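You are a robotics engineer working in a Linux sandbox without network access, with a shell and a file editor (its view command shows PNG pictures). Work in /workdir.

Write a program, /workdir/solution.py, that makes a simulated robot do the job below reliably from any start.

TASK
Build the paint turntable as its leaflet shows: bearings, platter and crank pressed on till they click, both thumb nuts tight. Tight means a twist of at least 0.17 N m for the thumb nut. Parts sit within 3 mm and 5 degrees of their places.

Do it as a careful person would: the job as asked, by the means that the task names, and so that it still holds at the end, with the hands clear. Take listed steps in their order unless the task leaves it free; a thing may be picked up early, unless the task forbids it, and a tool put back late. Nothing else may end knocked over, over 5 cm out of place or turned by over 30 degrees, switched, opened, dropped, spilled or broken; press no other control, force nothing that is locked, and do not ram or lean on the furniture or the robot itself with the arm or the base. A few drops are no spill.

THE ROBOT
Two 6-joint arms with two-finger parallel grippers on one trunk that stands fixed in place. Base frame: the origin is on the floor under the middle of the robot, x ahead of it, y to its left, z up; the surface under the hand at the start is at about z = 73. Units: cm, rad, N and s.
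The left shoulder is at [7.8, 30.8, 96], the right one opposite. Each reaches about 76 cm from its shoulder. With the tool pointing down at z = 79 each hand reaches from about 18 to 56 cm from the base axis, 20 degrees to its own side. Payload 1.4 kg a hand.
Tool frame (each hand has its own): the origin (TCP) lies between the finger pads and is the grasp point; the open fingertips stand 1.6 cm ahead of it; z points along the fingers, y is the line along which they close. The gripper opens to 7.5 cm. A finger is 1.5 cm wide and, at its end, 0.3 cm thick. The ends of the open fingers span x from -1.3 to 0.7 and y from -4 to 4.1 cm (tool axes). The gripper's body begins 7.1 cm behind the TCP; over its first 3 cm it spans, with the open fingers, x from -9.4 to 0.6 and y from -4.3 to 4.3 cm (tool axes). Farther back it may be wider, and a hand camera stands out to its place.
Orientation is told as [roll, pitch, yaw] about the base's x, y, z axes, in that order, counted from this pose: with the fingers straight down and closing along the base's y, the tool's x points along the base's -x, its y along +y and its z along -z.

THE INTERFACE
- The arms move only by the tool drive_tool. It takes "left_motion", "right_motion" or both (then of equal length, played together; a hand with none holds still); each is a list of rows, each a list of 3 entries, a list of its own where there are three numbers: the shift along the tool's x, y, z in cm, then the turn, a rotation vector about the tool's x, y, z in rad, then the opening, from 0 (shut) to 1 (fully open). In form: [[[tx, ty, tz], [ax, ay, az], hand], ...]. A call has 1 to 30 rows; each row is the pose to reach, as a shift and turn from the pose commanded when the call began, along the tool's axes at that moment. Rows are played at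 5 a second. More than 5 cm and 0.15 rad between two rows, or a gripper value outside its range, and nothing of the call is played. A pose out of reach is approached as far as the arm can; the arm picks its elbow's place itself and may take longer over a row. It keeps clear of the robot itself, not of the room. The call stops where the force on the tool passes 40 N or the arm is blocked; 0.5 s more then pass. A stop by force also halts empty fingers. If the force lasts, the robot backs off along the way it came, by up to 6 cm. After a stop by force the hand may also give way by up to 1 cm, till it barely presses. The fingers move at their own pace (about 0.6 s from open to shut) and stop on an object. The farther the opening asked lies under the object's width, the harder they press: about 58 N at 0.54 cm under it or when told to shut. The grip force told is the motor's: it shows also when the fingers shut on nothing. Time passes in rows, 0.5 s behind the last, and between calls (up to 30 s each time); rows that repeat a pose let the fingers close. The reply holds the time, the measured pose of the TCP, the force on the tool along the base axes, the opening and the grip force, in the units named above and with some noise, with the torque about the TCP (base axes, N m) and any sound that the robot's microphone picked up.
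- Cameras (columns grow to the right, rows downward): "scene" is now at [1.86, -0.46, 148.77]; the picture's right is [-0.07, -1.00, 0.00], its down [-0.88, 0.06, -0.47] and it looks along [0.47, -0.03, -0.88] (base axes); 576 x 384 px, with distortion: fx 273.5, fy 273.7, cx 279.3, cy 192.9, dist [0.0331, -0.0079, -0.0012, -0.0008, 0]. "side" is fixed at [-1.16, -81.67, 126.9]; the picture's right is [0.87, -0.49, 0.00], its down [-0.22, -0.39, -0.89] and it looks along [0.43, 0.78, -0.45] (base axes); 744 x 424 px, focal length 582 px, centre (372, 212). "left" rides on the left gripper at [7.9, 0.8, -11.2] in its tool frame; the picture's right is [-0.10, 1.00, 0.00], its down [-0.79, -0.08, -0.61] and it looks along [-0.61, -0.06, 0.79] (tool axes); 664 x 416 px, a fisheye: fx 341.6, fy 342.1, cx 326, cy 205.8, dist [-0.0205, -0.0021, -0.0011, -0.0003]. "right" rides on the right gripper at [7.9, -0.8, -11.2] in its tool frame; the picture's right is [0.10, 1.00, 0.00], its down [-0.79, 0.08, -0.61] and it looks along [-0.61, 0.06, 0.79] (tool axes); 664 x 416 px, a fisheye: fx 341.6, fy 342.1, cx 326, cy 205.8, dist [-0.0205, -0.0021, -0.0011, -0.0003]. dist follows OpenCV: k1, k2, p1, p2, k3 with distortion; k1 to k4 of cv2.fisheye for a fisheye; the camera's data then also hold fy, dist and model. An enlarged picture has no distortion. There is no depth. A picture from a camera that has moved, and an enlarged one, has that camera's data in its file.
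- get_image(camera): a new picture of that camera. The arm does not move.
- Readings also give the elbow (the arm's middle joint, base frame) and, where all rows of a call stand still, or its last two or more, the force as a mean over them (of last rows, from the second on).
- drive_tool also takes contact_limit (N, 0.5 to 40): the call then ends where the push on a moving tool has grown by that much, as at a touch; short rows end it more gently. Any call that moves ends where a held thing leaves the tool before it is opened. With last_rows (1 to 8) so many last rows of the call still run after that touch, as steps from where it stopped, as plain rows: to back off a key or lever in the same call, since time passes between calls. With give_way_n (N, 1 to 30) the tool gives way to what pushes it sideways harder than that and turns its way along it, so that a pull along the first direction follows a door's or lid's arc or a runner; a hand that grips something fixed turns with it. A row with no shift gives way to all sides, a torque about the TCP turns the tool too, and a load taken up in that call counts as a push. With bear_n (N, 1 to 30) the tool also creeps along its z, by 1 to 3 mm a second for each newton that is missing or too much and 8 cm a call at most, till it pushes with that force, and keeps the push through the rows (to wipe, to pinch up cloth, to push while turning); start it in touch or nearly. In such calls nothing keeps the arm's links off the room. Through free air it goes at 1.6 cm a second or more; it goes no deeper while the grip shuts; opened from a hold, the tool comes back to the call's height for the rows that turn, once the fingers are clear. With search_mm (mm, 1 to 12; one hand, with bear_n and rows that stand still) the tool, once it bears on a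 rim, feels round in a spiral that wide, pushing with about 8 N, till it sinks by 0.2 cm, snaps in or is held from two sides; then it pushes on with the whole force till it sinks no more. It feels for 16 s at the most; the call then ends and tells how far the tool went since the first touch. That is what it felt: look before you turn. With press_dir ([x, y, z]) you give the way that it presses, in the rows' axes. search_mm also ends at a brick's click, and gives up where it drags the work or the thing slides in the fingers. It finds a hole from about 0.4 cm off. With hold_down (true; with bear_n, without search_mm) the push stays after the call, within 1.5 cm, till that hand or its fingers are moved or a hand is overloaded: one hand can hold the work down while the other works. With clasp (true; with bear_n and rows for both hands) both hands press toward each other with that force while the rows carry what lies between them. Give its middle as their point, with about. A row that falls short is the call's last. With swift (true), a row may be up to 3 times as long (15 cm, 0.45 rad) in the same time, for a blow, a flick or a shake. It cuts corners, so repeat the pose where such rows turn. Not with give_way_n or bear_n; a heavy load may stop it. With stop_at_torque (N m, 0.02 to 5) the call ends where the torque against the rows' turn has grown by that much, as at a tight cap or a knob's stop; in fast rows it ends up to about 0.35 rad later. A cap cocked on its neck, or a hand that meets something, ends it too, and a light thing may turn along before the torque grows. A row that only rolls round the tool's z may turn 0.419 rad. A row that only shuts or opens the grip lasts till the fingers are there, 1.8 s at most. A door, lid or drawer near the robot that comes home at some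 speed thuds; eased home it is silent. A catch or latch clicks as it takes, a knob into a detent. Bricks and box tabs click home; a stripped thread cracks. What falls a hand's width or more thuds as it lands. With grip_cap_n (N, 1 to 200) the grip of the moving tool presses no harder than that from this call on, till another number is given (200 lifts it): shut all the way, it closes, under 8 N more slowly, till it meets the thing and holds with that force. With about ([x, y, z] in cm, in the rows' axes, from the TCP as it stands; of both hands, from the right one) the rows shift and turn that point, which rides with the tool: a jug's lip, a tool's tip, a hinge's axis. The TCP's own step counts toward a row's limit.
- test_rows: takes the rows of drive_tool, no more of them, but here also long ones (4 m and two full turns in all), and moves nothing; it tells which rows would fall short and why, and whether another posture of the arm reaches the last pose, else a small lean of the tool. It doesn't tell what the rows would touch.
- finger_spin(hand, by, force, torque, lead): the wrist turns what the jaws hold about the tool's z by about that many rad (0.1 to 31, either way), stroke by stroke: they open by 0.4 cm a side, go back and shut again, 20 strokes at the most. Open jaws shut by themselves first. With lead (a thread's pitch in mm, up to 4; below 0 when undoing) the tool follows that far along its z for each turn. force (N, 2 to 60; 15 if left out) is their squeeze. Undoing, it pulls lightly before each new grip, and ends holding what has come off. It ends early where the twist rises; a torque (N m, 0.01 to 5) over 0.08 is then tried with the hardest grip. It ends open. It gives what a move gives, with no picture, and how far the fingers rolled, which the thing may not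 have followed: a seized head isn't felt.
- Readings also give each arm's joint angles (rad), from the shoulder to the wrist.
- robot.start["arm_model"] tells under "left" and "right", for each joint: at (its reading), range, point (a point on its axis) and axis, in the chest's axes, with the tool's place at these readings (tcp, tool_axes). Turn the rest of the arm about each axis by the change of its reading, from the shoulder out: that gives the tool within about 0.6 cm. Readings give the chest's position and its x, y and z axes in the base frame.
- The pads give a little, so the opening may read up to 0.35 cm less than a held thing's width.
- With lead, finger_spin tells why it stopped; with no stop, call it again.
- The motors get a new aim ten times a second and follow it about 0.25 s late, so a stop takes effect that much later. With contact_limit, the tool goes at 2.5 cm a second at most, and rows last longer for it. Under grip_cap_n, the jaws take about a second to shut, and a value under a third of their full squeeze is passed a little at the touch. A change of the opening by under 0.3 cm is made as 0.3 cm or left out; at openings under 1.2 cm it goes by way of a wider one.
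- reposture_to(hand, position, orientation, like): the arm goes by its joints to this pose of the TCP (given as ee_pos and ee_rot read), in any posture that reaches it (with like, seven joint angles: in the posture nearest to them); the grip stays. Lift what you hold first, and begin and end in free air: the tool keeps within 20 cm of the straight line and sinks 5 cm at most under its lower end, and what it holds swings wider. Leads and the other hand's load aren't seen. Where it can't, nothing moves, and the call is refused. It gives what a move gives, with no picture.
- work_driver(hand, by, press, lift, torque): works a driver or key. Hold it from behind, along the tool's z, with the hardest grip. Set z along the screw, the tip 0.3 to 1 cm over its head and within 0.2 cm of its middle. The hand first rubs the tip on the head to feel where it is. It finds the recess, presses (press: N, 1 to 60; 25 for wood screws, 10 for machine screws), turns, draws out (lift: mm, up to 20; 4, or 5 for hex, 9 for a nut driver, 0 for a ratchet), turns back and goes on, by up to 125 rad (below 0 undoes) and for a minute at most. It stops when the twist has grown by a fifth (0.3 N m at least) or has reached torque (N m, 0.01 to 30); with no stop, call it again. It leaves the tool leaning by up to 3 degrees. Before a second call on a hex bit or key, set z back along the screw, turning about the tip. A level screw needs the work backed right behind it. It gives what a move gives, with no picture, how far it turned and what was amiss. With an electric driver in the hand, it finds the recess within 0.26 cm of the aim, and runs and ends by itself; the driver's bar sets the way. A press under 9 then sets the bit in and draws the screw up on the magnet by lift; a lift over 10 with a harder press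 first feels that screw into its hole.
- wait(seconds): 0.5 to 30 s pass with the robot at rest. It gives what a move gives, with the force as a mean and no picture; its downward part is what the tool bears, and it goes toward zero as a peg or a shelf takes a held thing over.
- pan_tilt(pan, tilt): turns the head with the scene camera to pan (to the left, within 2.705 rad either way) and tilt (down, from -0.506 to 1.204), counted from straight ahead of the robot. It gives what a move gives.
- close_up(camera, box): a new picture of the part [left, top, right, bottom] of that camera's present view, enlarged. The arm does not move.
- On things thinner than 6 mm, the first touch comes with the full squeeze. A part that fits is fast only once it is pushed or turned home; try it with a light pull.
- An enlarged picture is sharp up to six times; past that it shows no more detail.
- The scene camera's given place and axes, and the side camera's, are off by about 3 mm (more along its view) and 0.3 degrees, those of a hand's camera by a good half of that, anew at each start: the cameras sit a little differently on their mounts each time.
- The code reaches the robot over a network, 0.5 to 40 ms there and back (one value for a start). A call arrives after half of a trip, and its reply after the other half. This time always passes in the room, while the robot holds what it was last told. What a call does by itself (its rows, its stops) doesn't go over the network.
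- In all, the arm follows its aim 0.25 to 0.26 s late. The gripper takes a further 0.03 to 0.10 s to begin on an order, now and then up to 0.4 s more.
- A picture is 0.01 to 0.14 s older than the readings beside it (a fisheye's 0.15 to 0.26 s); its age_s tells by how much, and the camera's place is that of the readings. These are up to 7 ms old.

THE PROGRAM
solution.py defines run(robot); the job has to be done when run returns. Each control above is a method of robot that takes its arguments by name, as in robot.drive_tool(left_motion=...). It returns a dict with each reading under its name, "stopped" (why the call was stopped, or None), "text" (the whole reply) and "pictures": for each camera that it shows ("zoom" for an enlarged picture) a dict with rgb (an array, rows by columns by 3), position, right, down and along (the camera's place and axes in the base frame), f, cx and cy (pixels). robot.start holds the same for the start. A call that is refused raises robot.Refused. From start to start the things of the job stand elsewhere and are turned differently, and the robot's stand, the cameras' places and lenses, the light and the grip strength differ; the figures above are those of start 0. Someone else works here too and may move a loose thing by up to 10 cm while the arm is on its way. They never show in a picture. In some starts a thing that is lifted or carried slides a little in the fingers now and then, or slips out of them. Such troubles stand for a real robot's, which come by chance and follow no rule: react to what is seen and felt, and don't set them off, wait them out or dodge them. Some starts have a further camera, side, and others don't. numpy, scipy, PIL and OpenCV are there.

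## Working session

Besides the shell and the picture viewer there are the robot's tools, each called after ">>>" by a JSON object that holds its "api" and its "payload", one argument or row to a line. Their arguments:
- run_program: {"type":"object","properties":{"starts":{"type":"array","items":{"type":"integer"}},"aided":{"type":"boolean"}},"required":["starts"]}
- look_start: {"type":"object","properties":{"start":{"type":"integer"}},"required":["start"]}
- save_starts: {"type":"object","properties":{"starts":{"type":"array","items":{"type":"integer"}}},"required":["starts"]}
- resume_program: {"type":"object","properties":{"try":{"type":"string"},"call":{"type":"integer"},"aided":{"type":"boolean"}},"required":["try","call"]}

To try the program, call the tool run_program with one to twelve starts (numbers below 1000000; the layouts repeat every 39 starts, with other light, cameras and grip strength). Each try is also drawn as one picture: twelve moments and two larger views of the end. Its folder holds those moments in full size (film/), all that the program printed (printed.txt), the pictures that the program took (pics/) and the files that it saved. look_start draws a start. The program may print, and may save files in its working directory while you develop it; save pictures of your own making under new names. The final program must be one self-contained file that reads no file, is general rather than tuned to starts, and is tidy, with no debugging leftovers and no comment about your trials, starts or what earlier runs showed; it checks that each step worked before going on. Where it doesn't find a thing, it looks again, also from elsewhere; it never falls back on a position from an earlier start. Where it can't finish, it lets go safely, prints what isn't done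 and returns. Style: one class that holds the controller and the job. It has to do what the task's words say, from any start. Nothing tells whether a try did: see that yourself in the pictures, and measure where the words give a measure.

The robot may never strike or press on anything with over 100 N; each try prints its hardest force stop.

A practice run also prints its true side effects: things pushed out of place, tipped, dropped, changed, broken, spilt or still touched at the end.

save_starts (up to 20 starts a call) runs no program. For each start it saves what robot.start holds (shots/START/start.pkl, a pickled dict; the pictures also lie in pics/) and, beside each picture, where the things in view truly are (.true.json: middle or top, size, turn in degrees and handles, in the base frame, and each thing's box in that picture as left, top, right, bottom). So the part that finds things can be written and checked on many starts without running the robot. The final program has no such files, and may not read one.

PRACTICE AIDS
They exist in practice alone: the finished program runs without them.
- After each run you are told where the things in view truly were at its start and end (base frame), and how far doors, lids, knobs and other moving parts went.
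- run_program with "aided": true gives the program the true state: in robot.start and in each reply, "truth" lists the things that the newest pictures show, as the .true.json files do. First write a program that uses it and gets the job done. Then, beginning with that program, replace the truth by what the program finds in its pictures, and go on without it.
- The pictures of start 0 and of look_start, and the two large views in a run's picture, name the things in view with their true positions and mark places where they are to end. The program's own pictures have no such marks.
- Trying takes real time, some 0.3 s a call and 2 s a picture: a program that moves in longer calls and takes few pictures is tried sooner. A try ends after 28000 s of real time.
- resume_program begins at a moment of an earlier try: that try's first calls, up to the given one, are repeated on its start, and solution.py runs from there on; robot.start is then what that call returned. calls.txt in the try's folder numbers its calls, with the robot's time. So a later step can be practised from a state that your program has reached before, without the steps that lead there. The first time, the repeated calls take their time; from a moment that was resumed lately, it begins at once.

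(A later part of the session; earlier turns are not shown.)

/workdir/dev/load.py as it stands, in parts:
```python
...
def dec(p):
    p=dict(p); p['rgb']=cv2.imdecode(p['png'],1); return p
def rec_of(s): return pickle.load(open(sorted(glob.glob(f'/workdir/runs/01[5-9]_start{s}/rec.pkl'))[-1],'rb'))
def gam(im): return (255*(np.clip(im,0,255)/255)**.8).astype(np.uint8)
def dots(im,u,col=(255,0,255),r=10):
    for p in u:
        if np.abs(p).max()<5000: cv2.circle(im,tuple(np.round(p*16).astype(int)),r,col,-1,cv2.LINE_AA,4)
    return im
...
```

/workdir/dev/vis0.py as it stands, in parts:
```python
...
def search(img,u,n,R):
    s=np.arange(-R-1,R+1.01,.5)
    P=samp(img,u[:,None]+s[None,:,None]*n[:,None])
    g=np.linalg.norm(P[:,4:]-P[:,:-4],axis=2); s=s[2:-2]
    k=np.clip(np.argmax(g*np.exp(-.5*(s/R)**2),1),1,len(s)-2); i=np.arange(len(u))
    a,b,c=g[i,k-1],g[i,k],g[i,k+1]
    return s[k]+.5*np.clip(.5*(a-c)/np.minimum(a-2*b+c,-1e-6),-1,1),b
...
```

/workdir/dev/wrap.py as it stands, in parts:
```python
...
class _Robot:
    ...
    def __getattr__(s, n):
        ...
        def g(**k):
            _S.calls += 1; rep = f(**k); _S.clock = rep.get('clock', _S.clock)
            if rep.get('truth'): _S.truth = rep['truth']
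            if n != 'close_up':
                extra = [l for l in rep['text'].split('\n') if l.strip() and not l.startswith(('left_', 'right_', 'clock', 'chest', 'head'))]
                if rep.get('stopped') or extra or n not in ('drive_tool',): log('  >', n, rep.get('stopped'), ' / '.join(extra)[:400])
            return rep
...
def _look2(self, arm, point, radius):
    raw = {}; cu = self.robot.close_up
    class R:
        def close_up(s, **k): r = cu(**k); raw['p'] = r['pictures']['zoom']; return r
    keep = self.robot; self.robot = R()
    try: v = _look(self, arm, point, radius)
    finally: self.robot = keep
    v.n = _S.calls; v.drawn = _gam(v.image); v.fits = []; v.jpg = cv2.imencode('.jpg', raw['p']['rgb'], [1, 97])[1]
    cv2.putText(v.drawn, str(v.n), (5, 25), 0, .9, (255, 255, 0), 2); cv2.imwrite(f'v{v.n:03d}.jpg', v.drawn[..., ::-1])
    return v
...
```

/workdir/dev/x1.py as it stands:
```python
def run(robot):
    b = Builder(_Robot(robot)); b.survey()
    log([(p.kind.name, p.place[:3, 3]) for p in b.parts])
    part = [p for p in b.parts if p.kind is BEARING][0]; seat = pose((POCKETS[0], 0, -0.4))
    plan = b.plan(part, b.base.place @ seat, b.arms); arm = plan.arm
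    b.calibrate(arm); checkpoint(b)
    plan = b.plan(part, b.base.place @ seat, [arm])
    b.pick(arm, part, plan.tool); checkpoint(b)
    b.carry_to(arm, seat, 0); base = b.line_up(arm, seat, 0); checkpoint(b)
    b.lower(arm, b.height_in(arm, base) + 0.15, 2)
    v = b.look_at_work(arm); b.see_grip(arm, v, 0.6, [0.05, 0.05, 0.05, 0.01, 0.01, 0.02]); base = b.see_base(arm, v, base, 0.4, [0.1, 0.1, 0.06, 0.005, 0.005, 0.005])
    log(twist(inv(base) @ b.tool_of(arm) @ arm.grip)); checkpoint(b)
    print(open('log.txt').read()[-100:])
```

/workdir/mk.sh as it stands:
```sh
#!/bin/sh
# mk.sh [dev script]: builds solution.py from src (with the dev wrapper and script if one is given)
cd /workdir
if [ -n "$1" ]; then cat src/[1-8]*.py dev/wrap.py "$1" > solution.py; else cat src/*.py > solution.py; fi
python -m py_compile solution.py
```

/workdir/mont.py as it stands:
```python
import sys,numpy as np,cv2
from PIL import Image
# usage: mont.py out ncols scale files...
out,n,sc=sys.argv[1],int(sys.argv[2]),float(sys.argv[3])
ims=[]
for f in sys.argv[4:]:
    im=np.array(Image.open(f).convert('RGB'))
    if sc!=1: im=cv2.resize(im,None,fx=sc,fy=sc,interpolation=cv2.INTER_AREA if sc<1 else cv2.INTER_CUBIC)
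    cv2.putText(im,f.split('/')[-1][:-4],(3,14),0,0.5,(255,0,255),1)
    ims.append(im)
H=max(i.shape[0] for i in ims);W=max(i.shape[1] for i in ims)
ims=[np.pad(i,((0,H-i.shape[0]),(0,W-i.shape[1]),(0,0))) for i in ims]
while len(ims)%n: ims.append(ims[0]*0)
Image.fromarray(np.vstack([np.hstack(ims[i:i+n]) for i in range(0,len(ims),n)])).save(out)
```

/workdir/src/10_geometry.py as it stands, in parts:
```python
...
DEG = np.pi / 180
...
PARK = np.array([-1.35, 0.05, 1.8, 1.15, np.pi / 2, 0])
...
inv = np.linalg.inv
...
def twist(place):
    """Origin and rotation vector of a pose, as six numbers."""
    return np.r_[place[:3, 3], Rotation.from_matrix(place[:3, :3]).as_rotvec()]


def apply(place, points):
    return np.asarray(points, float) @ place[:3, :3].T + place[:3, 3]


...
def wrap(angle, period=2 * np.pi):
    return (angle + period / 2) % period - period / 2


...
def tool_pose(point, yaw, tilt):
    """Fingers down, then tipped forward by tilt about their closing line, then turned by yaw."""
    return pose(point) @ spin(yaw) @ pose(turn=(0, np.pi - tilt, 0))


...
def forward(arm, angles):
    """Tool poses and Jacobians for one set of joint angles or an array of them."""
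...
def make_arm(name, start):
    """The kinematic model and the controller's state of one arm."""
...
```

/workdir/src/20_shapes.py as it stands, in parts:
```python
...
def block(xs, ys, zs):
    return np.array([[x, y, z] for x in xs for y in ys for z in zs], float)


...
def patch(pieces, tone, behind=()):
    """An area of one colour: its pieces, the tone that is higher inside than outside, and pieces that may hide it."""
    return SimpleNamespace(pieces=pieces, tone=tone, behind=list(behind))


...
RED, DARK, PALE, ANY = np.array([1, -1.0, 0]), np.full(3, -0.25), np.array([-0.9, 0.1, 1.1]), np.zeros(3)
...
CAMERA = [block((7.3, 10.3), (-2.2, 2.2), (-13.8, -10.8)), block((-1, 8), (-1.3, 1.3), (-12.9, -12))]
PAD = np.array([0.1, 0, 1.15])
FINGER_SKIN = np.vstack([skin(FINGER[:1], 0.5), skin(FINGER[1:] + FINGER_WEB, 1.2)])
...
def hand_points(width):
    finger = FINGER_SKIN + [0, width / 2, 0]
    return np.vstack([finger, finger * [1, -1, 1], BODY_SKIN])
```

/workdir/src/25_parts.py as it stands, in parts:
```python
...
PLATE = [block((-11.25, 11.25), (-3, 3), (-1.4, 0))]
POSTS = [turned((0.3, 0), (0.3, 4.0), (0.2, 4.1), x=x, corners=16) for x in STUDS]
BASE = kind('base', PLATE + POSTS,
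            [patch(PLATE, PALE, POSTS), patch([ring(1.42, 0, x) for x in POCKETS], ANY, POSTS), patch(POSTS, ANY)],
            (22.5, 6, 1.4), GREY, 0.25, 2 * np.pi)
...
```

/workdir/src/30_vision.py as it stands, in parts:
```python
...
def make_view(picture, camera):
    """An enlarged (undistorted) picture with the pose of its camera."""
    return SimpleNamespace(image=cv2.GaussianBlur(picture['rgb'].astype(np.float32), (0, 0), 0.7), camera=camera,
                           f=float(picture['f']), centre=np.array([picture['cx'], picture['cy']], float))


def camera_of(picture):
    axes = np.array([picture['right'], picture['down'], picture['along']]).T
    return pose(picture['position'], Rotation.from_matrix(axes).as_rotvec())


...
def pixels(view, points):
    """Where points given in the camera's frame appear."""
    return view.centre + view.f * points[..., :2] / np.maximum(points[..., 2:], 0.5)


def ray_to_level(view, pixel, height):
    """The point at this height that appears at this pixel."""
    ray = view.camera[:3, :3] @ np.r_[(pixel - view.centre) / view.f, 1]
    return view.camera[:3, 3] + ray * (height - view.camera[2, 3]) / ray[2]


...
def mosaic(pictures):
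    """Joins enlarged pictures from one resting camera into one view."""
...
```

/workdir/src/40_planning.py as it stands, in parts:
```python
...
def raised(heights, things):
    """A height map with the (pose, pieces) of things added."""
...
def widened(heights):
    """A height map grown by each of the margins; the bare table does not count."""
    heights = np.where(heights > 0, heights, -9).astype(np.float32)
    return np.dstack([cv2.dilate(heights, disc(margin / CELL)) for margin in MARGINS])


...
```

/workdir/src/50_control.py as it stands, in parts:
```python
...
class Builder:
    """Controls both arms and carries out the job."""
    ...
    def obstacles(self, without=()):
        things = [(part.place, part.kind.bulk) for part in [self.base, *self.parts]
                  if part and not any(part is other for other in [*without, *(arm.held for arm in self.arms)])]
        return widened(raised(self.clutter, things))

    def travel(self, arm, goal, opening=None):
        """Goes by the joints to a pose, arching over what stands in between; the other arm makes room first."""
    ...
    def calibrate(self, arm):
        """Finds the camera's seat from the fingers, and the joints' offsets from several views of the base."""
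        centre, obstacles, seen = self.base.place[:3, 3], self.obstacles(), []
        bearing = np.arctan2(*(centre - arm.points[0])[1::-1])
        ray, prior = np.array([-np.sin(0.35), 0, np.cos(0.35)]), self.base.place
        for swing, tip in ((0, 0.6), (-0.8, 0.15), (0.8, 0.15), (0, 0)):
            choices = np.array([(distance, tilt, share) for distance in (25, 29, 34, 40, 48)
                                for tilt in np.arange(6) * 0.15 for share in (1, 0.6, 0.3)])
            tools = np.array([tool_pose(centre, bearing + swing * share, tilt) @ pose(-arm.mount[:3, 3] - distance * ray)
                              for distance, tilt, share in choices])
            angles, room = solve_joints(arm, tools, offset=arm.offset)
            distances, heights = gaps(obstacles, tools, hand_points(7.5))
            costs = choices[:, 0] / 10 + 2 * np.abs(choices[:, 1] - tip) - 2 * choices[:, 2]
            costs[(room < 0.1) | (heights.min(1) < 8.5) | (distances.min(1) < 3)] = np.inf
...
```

View /workdir/pics/m.png

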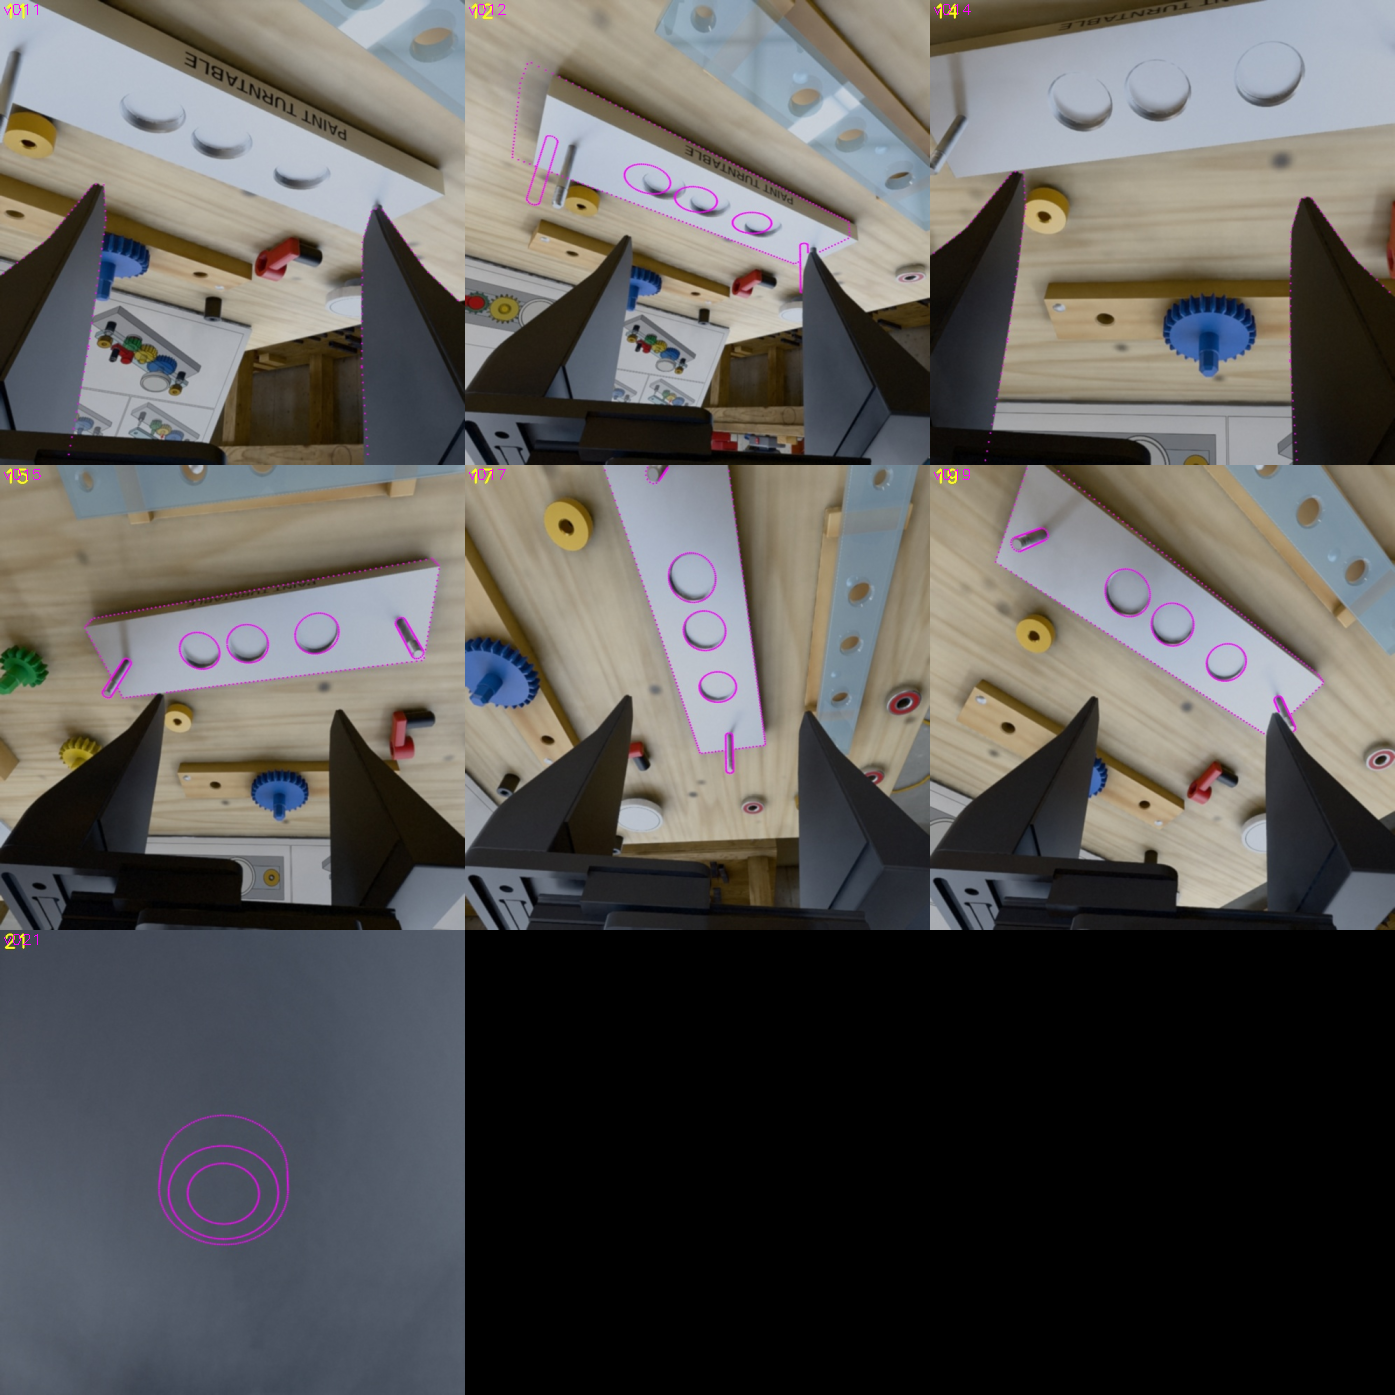

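```bash
cd /workdir && ls runs/017_start12/film | tail -4; python mont.py pics/m.png 2 0.9 $(ls runs/017_start12/film/* | tail -2) start0/pics/000_side.png
```

```text
08_31s.png
09_31s.png
10_31s.png
11_31s.png
```

View /workdir/pics/m.png

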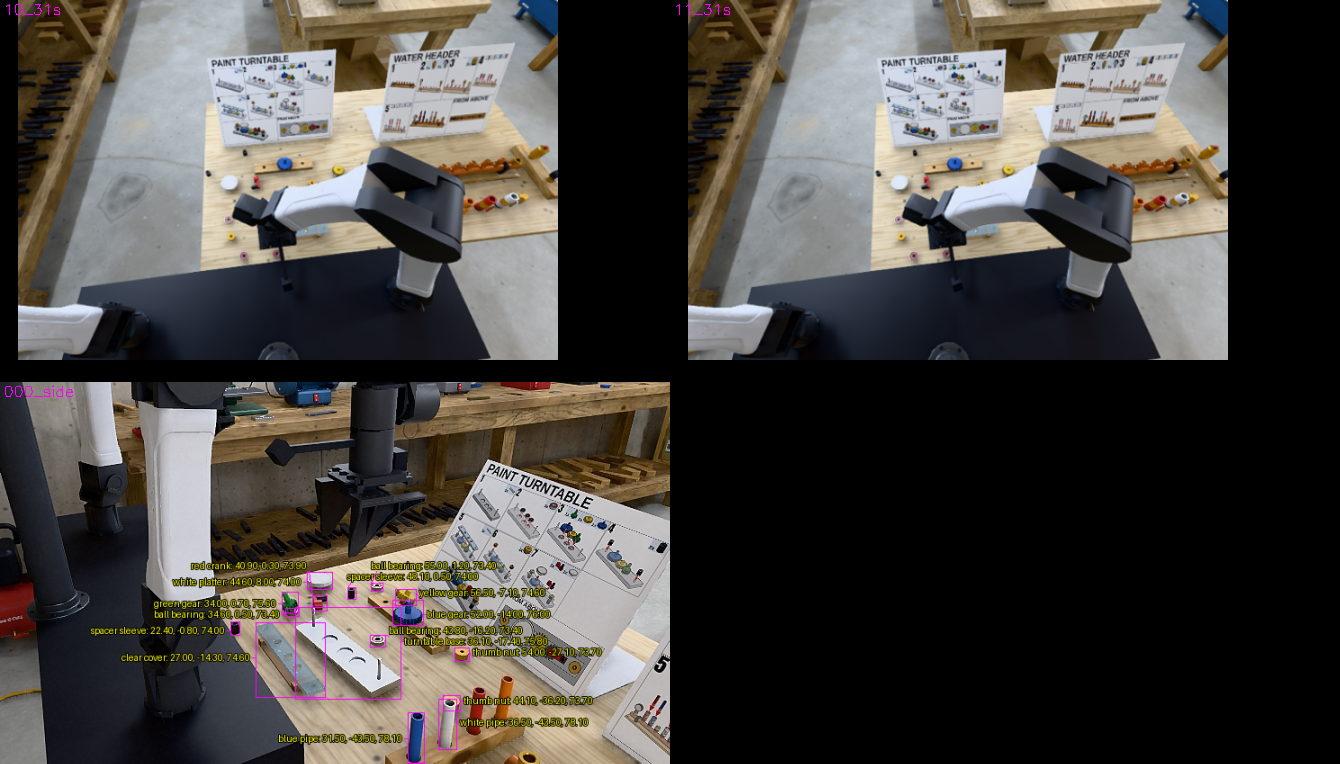

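```bash
cd /workdir && cat > dev/t14.py <<'EOF'
exec(open('/workdir/dev/load.py').read())
import pickle
for s in (0,2,5,10):
    r=rec_of(s); v=mosaic([dec(p) for p in r['tiles']]); a=make_arm('right',r['start'])
    g=v.image.mean(2); o=[]
    for col in (900,1100,1300):
        rows=np.flatnonzero(g[560:,col]<55); 
        if len(rows): o.append([ray_to_level(v,np.array([col,560+rows[np.argmax(np.diff(rows,prepend=-9)[::-1]>1)*-1-1]]),z)[0] for z in(86,89.3,92)])
    print(s,a.points[:2],np.round(o,1).tolist())
st=pickle.load(open('shots/0/start.pkl','rb')); p=st['pictures']['side']; v=make_view(p,camera_of(p)); im=gam(v.image)
for z,x,c in((86,16.9,(255,0,0)),(89.3,16.1,(0,255,0)),(92,15.4,(0,0,255))):
    dots(im,pixels(v,apply(inv(v.camera),[[x,y,z] for y in range(-50,50,2)])),c,20)
cv2.imwrite('pics/m.png',im[:,:480,::-1])
EOF
python dev/t14.py
```

```text
0 [[  5.99 -30.    91.92]
 [  7.96 -29.63  96.01]] [[15.8, 15.1, 14.5], [15.8, 15.1, 14.5], [15.7, 15.0, 14.4]]
2 [[  6.   -30.01  91.91]
 [  7.76 -30.95  96.  ]] [[16.0, 15.3, 14.7], [16.0, 15.3, 14.7], [16.1, 15.3, 14.7]]
5 [[  6.   -30.01  91.88]
 [  7.99 -29.81  95.97]] [[15.9, 15.2, 14.6], [15.9, 15.2, 14.6], [11.3, 10.8, 10.4]]
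10 [[  5.99 -30.    91.91]
 [  7.99 -30.    96.  ]] [[16.2, 15.4, 14.8], [16.3, 15.5, 14.9], [16.3, 15.6, 15.0]]
```

View /workdir/pics/m.png

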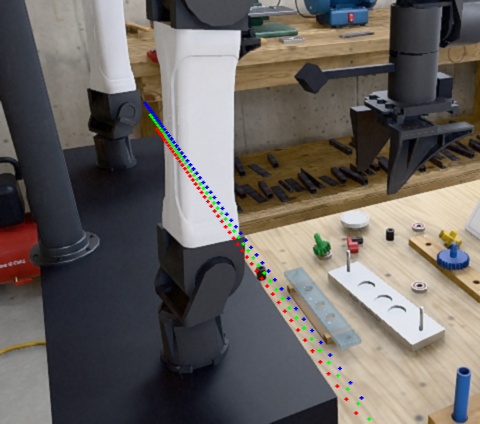

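```bash
cd /workdir && python - <<'EOF'
def sub(p,a,b,n=1):
    s=open(p).read(); assert a in s,(p,a); open(p,'w').write(s.replace(a,b) if n==0 else s.replace(a,b,n))
sub('src/25_parts.py',"[patch(PLATE, PALE, POSTS), patch([ring","[patch([PLATE[0][1::2]], PALE, POSTS), patch([ring")
sub('src/20_shapes.py',"PAD = np","STAND = [block((0, 15.3), (-43, 43), (0, 89.5))]\nPAD = np")
sub('src/50_control.py',"return widened(raised(self.clutter, things))","return widened(raised(self.clutter, things + [(np.eye(4), STAND)]))")
sub('src/50_control.py',"((0, 0.6), (-0.8, 0.15), (0.8, 0.15), (0, 0))","((0, 0), (-0.8, 0.15), (0, 0.55), (0.8, 0.15))")
sub('dev/wrap.py',"('left_', 'right_', 'clock', 'chest', 'head')","('left_', 'right_', 'clock', 'chest', 'head', 'right joints allow', 'left joints allow')")
sub('dev/wrap.py',"    cv2.putText(v.drawn, str(v.n), (5, 25), 0, .9, (255, 255, 0), 2); cv2","    cv2")
EOF
cat > sub.py <<'EOF'
def sub(p,a,b):
    import glob
    p=glob.glob(f'/workdir/src/{p}*')[0] if p[0].isdigit() else '/workdir/'+p
    s=open(p).read(); assert a in s,(p,a); open(p,'w').write(s.replace(a,b))
def cut(p,a,b,new):
    """replace from marker a up to (not including) marker b"""
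    import glob
    p=glob.glob(f'/workdir/src/{p}*')[0] if p[0].isdigit() else '/workdir/'+p
    s=open(p).read(); i=s.index(a); j=s.index(b,i+1) if b else len(s); open(p,'w').write(s[:i]+new+s[j:])
EOF
./mk.sh dev/x1.py
```

```text
(no output)
```

>>> {"api": "run_program", "payload": {
  "starts": [12]
}}

```text
start 12: the program crashed; ended at 29 s after 19 calls; force stops 0; side effects: none; picture: runs/018_start12/film.png
truly, at the start (base frame, cm): turntable base middle [36.6, -10.3, 75.8], turned -84.0 degrees; blue gear middle [52.0, -9.0, 76.0], turned -90.0 degrees; yellow gear middle [47.4, -27.5, 74.7], turned -9.0 degrees; green gear middle [37.5, -27.9, 75.3], turned 158.0 degrees; spacer sleeve middle [51.9, 18.3, 74.0], turned 34.0 degrees; spacer sleeve middle [59.4, 4.9, 74.0], turned -28.0 degrees; clear cover middle [26.9, -8.5, 74.6], turned -89.0 degrees; ball bearing middle [33.9, 11.6, 73.4], turned 151.0 degrees; ball bearing middle [21.7, 7.3, 73.4], turned -113.0 degrees; ball bearing middle [21.2, -2.5, 73.4], turned -124.0 degrees; thumb nut middle [28.0, 10.8, 73.7], turned 15.0 degrees; thumb nut middle [43.5, -17.4, 73.7], turned 87.0 degrees; white platter middle [46.8, 10.8, 74.0], turned 134.0 degrees; red crank middle [46.1, 2.3, 73.9], turned -174.0 degrees; blue pipe middle [31.5, -38.5, 78.1], turned 90.0 degrees; white pipe middle [36.5, -38.5, 78.1], turned 90.0 degrees
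truly, at the end (base frame, cm): turntable base middle [36.6, -10.3, 75.8], turned -84.0 degrees; blue gear middle [52.0, -9.0, 76.0], turned -90.0 degrees; yellow gear middle [47.4, -27.5, 74.7], turned -9.0 degrees; green gear middle [37.5, -27.9, 75.3], turned 158.0 degrees; spacer sleeve middle [51.9, 18.3, 74.0], turned 34.0 degrees; spacer sleeve middle [59.4, 4.9, 74.0], turned -28.0 degrees; clear cover middle [26.9, -8.5, 74.6], turned -89.0 degrees; ball bearing middle [33.9, 11.6, 73.4], turned 151.0 degrees; ball bearing middle [21.7, 7.3, 73.4], turned -113.0 degrees; ball bearing middle [21.2, -2.5, 73.4], turned -124.0 degrees; thumb nut middle [28.0, 10.8, 73.7], turned 15.0 degrees; thumb nut middle [43.5, -17.4, 73.7], turned 87.0 degrees; white platter middle [46.8, 10.8, 74.0], turned 134.0 degrees; red crank middle [46.1, 2.3, 73.9], turned -174.0 degrees; blue pipe middle [31.5, -38.5, 78.1], turned 90.0 degrees; white pipe middle [36.5, -38.5, 78.1], turned 90.0 degrees
Traceback (most recent call last):
  File "solution.py", line 1278, in run
    b.pick(arm, part, plan.tool); checkpoint(b)
    ~~~~~~^^^^^^^^^^^^^^^^^^^^^^
  File "solution.py", line 1237, in g
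    try: r = f(self, *a, **k)
             ~^^^^^^^^^^^^^^^
  File "solution.py", line 1092, in pick
    self.travel(arm, solve_joints(arm, lifted(tool, HOVER), offset=arm.offset)[0][0], opening)
    ~~~~~~~~~~~^^^^^^^^^^^^^^^^^^^^^^^^^^^^^^^^^^^^^^^^^^^^^^^^^^^^^^^^^^^^^^^^^^^^^^^^^^^^^^^
  File "solution.py", line 1237, in g
    try: r = f(self, *a, **k)
             ~^^^^^^^^^^^^^^^
  File "solution.py", line 871, in travel
    self.follow(arm, path, 20, opening)
    ~~~~~~~~~~~^^^^^^^^^^^^^^^^^^^^^^^^
  File "solution.py", line 823, in follow
    self.play(arm, self.paced(arm, aims, speed) + [aims[-1]], opening)
    ~~~~~~~~~^^^^^^^^^^^^^^^^^^^^^^^^^^^^^^^^^^^^^^^^^^^^^^^^^^^^^^^^^
  File "solution.py", line 803, in play
    raise Setback(f"the {arm.name} arm stopped: {self.reply['stopped'] or 'out of reach'}")
<run_path>.Setback: the right arm stopped: out of reach
```

```bash
cd /workdir && D=$(ls -d runs/* | tail -1); tail -n +8 $D/log.txt | cut -c1-230; python mont.py pics/m.png 4 0.55 $(ls $D/v*.jpg | tail -n +4)
```

```text
[  10   18.1]  travel(right, [0.6  0.57 1.55 1.03 1.57 0.02], 7.50)  tcp [35.02 -9.06 86.49] w 7.5 F [-4.8, -4.6, 0.4] q [35.08 32.74 88.83 58.67 89.02  2.36] miss [ 0.5   0.27  0.07 -0.1  -0.99  1.27]
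[  11   18.1]  fit pic11 score 0.61 n 115 d(mm) [-3.84  1.44  1.82] (deg) [-0.09  0.02  0.06] at [35.26 -8.73 86.31] lean 178.9
[  12   18.1]  fit pic12 score 0.54 n 483 d(mm) [-9.84  3.27  0.44] (deg) [ 2.46  2.36 -0.67] at [36.75 -8.81 74.44] lean 3.4
[  13   20.8]  travel(right, [0.61 0.4  1.8  0.8  1.66 0.83], 7.50)  tcp [34.45 -8.62 86.26] w 7.5 F [5.5, 4.4, 0.7] q [ 34.91  22.74 103.1   45.8   95.23  46.81] miss [ 0.01 -0.09  0.25  0.04  0.07 -0.72]
[  14   20.8]  fit pic14 score 0.51 n 584 d(mm) [0.45 3.88 2.48] (deg) [ 1.07  0.27 -1.05] at [36.63 -9.98 74.65] lean 1.1
[  15   23.5]  travel(right, [0.62 0.03 2.35 0.25 1.57 0.05], 7.50)  tcp [ 31.13 -12.18  85.2 ] w 7.5 F [4.3, 2.0, -0.4] q [ 35.53   1.23 135.03  14.85  89.77   3.42] miss [ 0.08 -0.4   0.2   0.31 -0.12  0.39]
[  16   23.5]  fit pic16 score 0.50 n 543 d(mm) [-3.81  2.54  4.17] (deg) [ 0.63 -0.    0.87] at [36.26 -9.77 74.82] lean 0.6
[  17   26.3]  travel(right, [ 0.6   0.38  1.81  0.79  1.45 -0.77], 7.50)  tcp [ 35.23 -11.71  86.12] w 7.5 F [-6.1, -2.6, -0.9] q [ 34.31  22.17 103.68  44.95  82.91 -43.77] miss [ 0.11  0.44 -0.15 -0.09 -0.01  0.09]
[  18   26.3]  fit pic18 score 0.54 n 455 d(mm) [ 2.22 -3.2  -1.  ] (deg) [-0.43 -0.2   0.21] at [ 35.17 -10.76  74.3 ] lean 0.5
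[  18   26.3] =calibrate  offset [-0.42 -0.31  1.34  2.15  0.93 -1.44] mount [  8.19  -0.9  -11.39] base [ 35.52 -10.74  74.4 ] fr [0.32 1.21 0.86 0.73 0.67 0.59] sag [-0.06 -0.1  -0.07 -0.05  0.03 -0.19]
[  18   26.3] CHECKPOINT 18
[  18   26.3] plan(bearing, [35.08 -6.49 74.  ], [right]) -> right c7.8 [ 0.   90.01 16.  ] 
[  18   26.3] pick(right, bearing, [21.1  -2.35 74.93])
[  19   28.7]     > drive_tool None right hand out of reach, approached as far as the arm can: row 7 (row 7: the arm would meet the robot's body; short by 1.4 cm and 0.017 rad)
[  19   28.7]   !! travel Setback the right arm stopped: out of reach
```

View /workdir/pics/m.png

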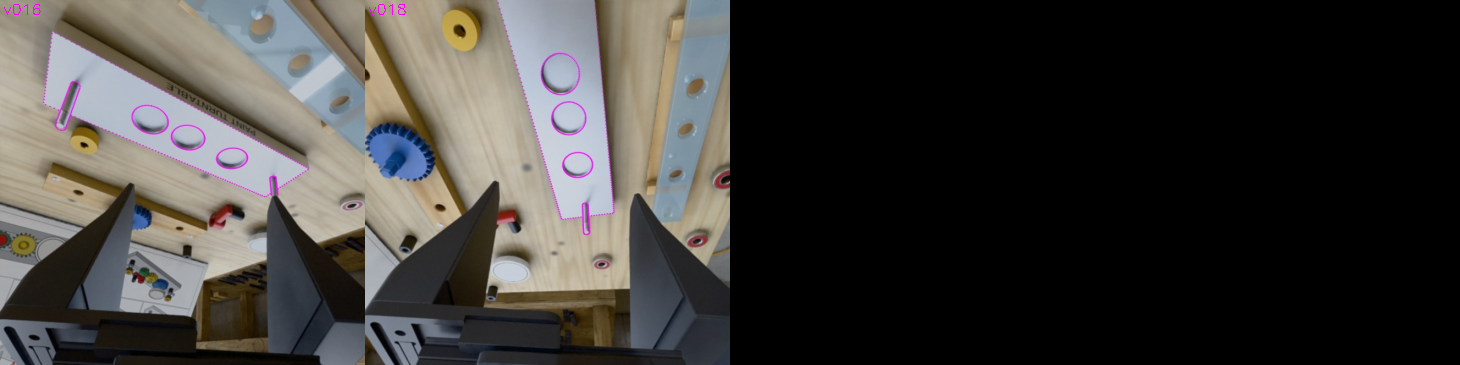

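```bash
cd /workdir && cat > dev/x2.py <<'EOF'
import re
def run(robot):
    b = Builder(robot); arm=b.arms[0]; b.travel(b.arms[1],PARK)
    T0=forward(arm,arm.aim)[0]; names=['finger']*2*len(FINGER_SKIN); P=hand_points(7.5)
    for z in (75,81,88):
      for yaw in (0,45,75,90,110):
        o=f'z{z} yaw{yaw}:'
        for tilt in (-20,0,16,32):
            A=tool_pose((34,-8,z),yaw*DEG,tilt*DEG); B=tool_pose((12,-8,z),yaw*DEG,tilt*DEG)
            rows=[[t[:3].tolist(),t[3:].tolist(),1.0] for t in [twist(inv(T0)@X) for X in (A,B)]]
            try: t=robot.test_rows(right_motion=rows)['text']
            except robot.Refused as e: t=str(e)
            if (z,yaw,tilt)==(75,0,0): print(t[:600])
            m=re.search(r"row 2: ([^;]*); short by ([\d.]+)",t)
            if m and 'body' in m[1] and 'row 1' not in t:
                x=12+float(m[2]); p=apply(tool_pose((x,-8,z),yaw*DEG,tilt*DEG),P); d=np.hypot(np.maximum(p[:,0]-15.2,0),np.maximum(p[:,2]-89.3,0))+np.minimum(np.maximum(p[:,0]-15.2,p[:,2]-89.3),0); k=d.argmin()
                o+=f' | t{tilt} x{x:.1f} gap {d[k]:.1f} at {P[k].round().astype(int).tolist()}'
            else: o+=f' | t{tilt} '+(m[1][:25] if m else '-')
        print(o)
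EOF
./mk.sh dev/x2.py
```

```text
(no output)
```

>>> {"api": "run_program", "payload": {
  "starts": [12]
}}

```text
start 12: the program ran to its end; ended at 4 s after 61 calls; force stops 0; side effects: none; picture: runs/019_start12/film.png
truly, at the start (base frame, cm): turntable base middle [36.6, -10.3, 75.8], turned -84.0 degrees; blue gear middle [52.0, -9.0, 76.0], turned -90.0 degrees; yellow gear middle [47.4, -27.5, 74.7], turned -9.0 degrees; green gear middle [37.5, -27.9, 75.3], turned 158.0 degrees; spacer sleeve middle [51.9, 18.3, 74.0], turned 34.0 degrees; spacer sleeve middle [59.4, 4.9, 74.0], turned -28.0 degrees; clear cover middle [26.9, -8.5, 74.6], turned -89.0 degrees; ball bearing middle [33.9, 11.6, 73.4], turned 151.0 degrees; ball bearing middle [21.7, 7.3, 73.4], turned -113.0 degrees; ball bearing middle [21.2, -2.5, 73.4], turned -124.0 degrees; thumb nut middle [28.0, 10.8, 73.7], turned 15.0 degrees; thumb nut middle [43.5, -17.4, 73.7], turned 87.0 degrees; white platter middle [46.8, 10.8, 74.0], turned 134.0 degrees; red crank middle [46.1, 2.3, 73.9], turned -174.0 degrees; blue pipe middle [31.5, -38.5, 78.1], turned 90.0 degrees; white pipe middle [36.5, -38.5, 78.1], turned 90.0 degrees
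truly, at the end (base frame, cm): turntable base middle [36.6, -10.3, 75.8], turned -84.0 degrees; blue gear middle [52.0, -9.0, 76.0], turned -90.0 degrees; yellow gear middle [47.4, -27.5, 74.7], turned -9.0 degrees; green gear middle [37.5, -27.9, 75.3], turned 158.0 degrees; spacer sleeve middle [51.9, 18.3, 74.0], turned 34.0 degrees; spacer sleeve middle [59.4, 4.9, 74.0], turned -28.0 degrees; clear cover middle [26.9, -8.5, 74.6], turned -89.0 degrees; ball bearing middle [33.9, 11.6, 73.4], turned 151.0 degrees; ball bearing middle [21.7, 7.3, 73.4], turned -113.0 degrees; ball bearing middle [21.2, -2.5, 73.4], turned -124.0 degrees; thumb nut middle [28.0, 10.8, 73.7], turned 15.0 degrees; thumb nut middle [43.5, -17.4, 73.7], turned 87.0 degrees; white platter middle [46.8, 10.8, 74.0], turned 134.0 degrees; red crank middle [46.1, 2.3, 73.9], turned -174.0 degrees; blue pipe middle [31.5, -38.5, 78.1], turned 90.0 degrees; white pipe middle [36.5, -38.5, 78.1], turned 90.0 degrees
right hand would fall short: row 2 (row 2: the arm would meet the robot's body; short by 13.6 cm and 0.0 rad; no clear posture reaches the last pose from here)
z75 yaw0: | t-20 x15.4 gap -1.7 at [7, -2, -11] | t0 x25.6 gap 0.1 at [10, -2, -14] | t16 x29.7 gap 0.8 at [10, -2, -14] | t32 x31.5 gap 0.3 at [10, -2, -14]
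z75 yaw45: | t-20 x19.9 gap -0.6 at [10, 2, -11] | t0 x22.9 gap -1.1 at [10, 2, -12] | t16 x25.7 gap -0.7 at [10, 2, -14] | t32 x27.1 gap -1.0 at [10, 2, -14]
z75 yaw75: | t-20 x22.2 gap 1.3 at [1, 6, -5] | t0 x22.7 gap 1.4 at [1, 6, -5] | t16 x23.2 gap 1.4 at [1, 6, -7] | t32 x23.5 gap 1.3 at [1, 6, -7]
z75 yaw90: | t-20 x22.7 gap 1.3 at [1, 6, -5] | t0 x22.7 gap 1.3 at [1, 6, -5] | t16 x22.7 gap 1.3 at [1, 6, -5] | t32 x22.7 gap 1.3 at [1, 6, -5]
z75 yaw110: | t-20 x25.3 gap 0.3 at [-10, 6, -7] | t0 x25.6 gap 1.2 at [-10, 6, -7] | t16 x24.9 gap 1.3 at [-10, 6, -7] | t32 x24.2 gap 1.5 at [-10, 6, -4]
z81 yaw0: | t-20 x17.6 gap 1.3 at [1, 4, 2] | t0 x17.1 gap 1.2 at [1, -4, -6] | t16 x18.4 gap -0.8 at [10, -2, -11] | t32 x31.4 gap 0.2 at [10, -2, -14]
z81 yaw45: | t-20 x20.1 gap 1.3 at [1, 4, 2] | t0 x21.0 gap 1.0 at [1, 6, -5] | t16 x22.2 gap -0.8 at [10, 1, -11] | t32 x27.0 gap -1.1 at [10, 2, -14]
z81 yaw75: | t-20 x22.0 gap 1.1 at [1, 6, -5] | t0 x22.3 gap 1.0 at [1, 6, -5] | t16 x22.9 gap 1.1 at [1, 6, -7] | t32 x23.4 gap 1.2 at [1, 6, -7]
z81 yaw90: | t-20 x22.7 gap 1.3 at [1, 6, -5] | t0 x22.3 gap 0.9 at [1, 6, -5] | t16 x22.4 gap 1.0 at [1, 6, -5] | t32 x22.7 gap 1.3 at [1, 6, -5]
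z81 yaw110: | t-20 x26.0 gap 1.0 at [-10, 6, -7] | t0 x24.8 gap 0.4 at [-10, 6, -7] | t16 x22.9 gap -0.6 at [-10, 6, -4] | t32 x22.3 gap 0.0 at [-9, 6, -4]
z88 yaw0: | t-20 - | t0 - | t16 - | t32 -
z88 yaw45: | t-20 - | t0 - | t16 - | t32 -
z88 yaw75: | t-20 - | t0 - | t16 - | t32 -
z88 yaw90: | t-20 - | t0 - | t16 - | t32 -
z88 yaw110: | t-20 - | t0 - | t16 - | t32 -
```

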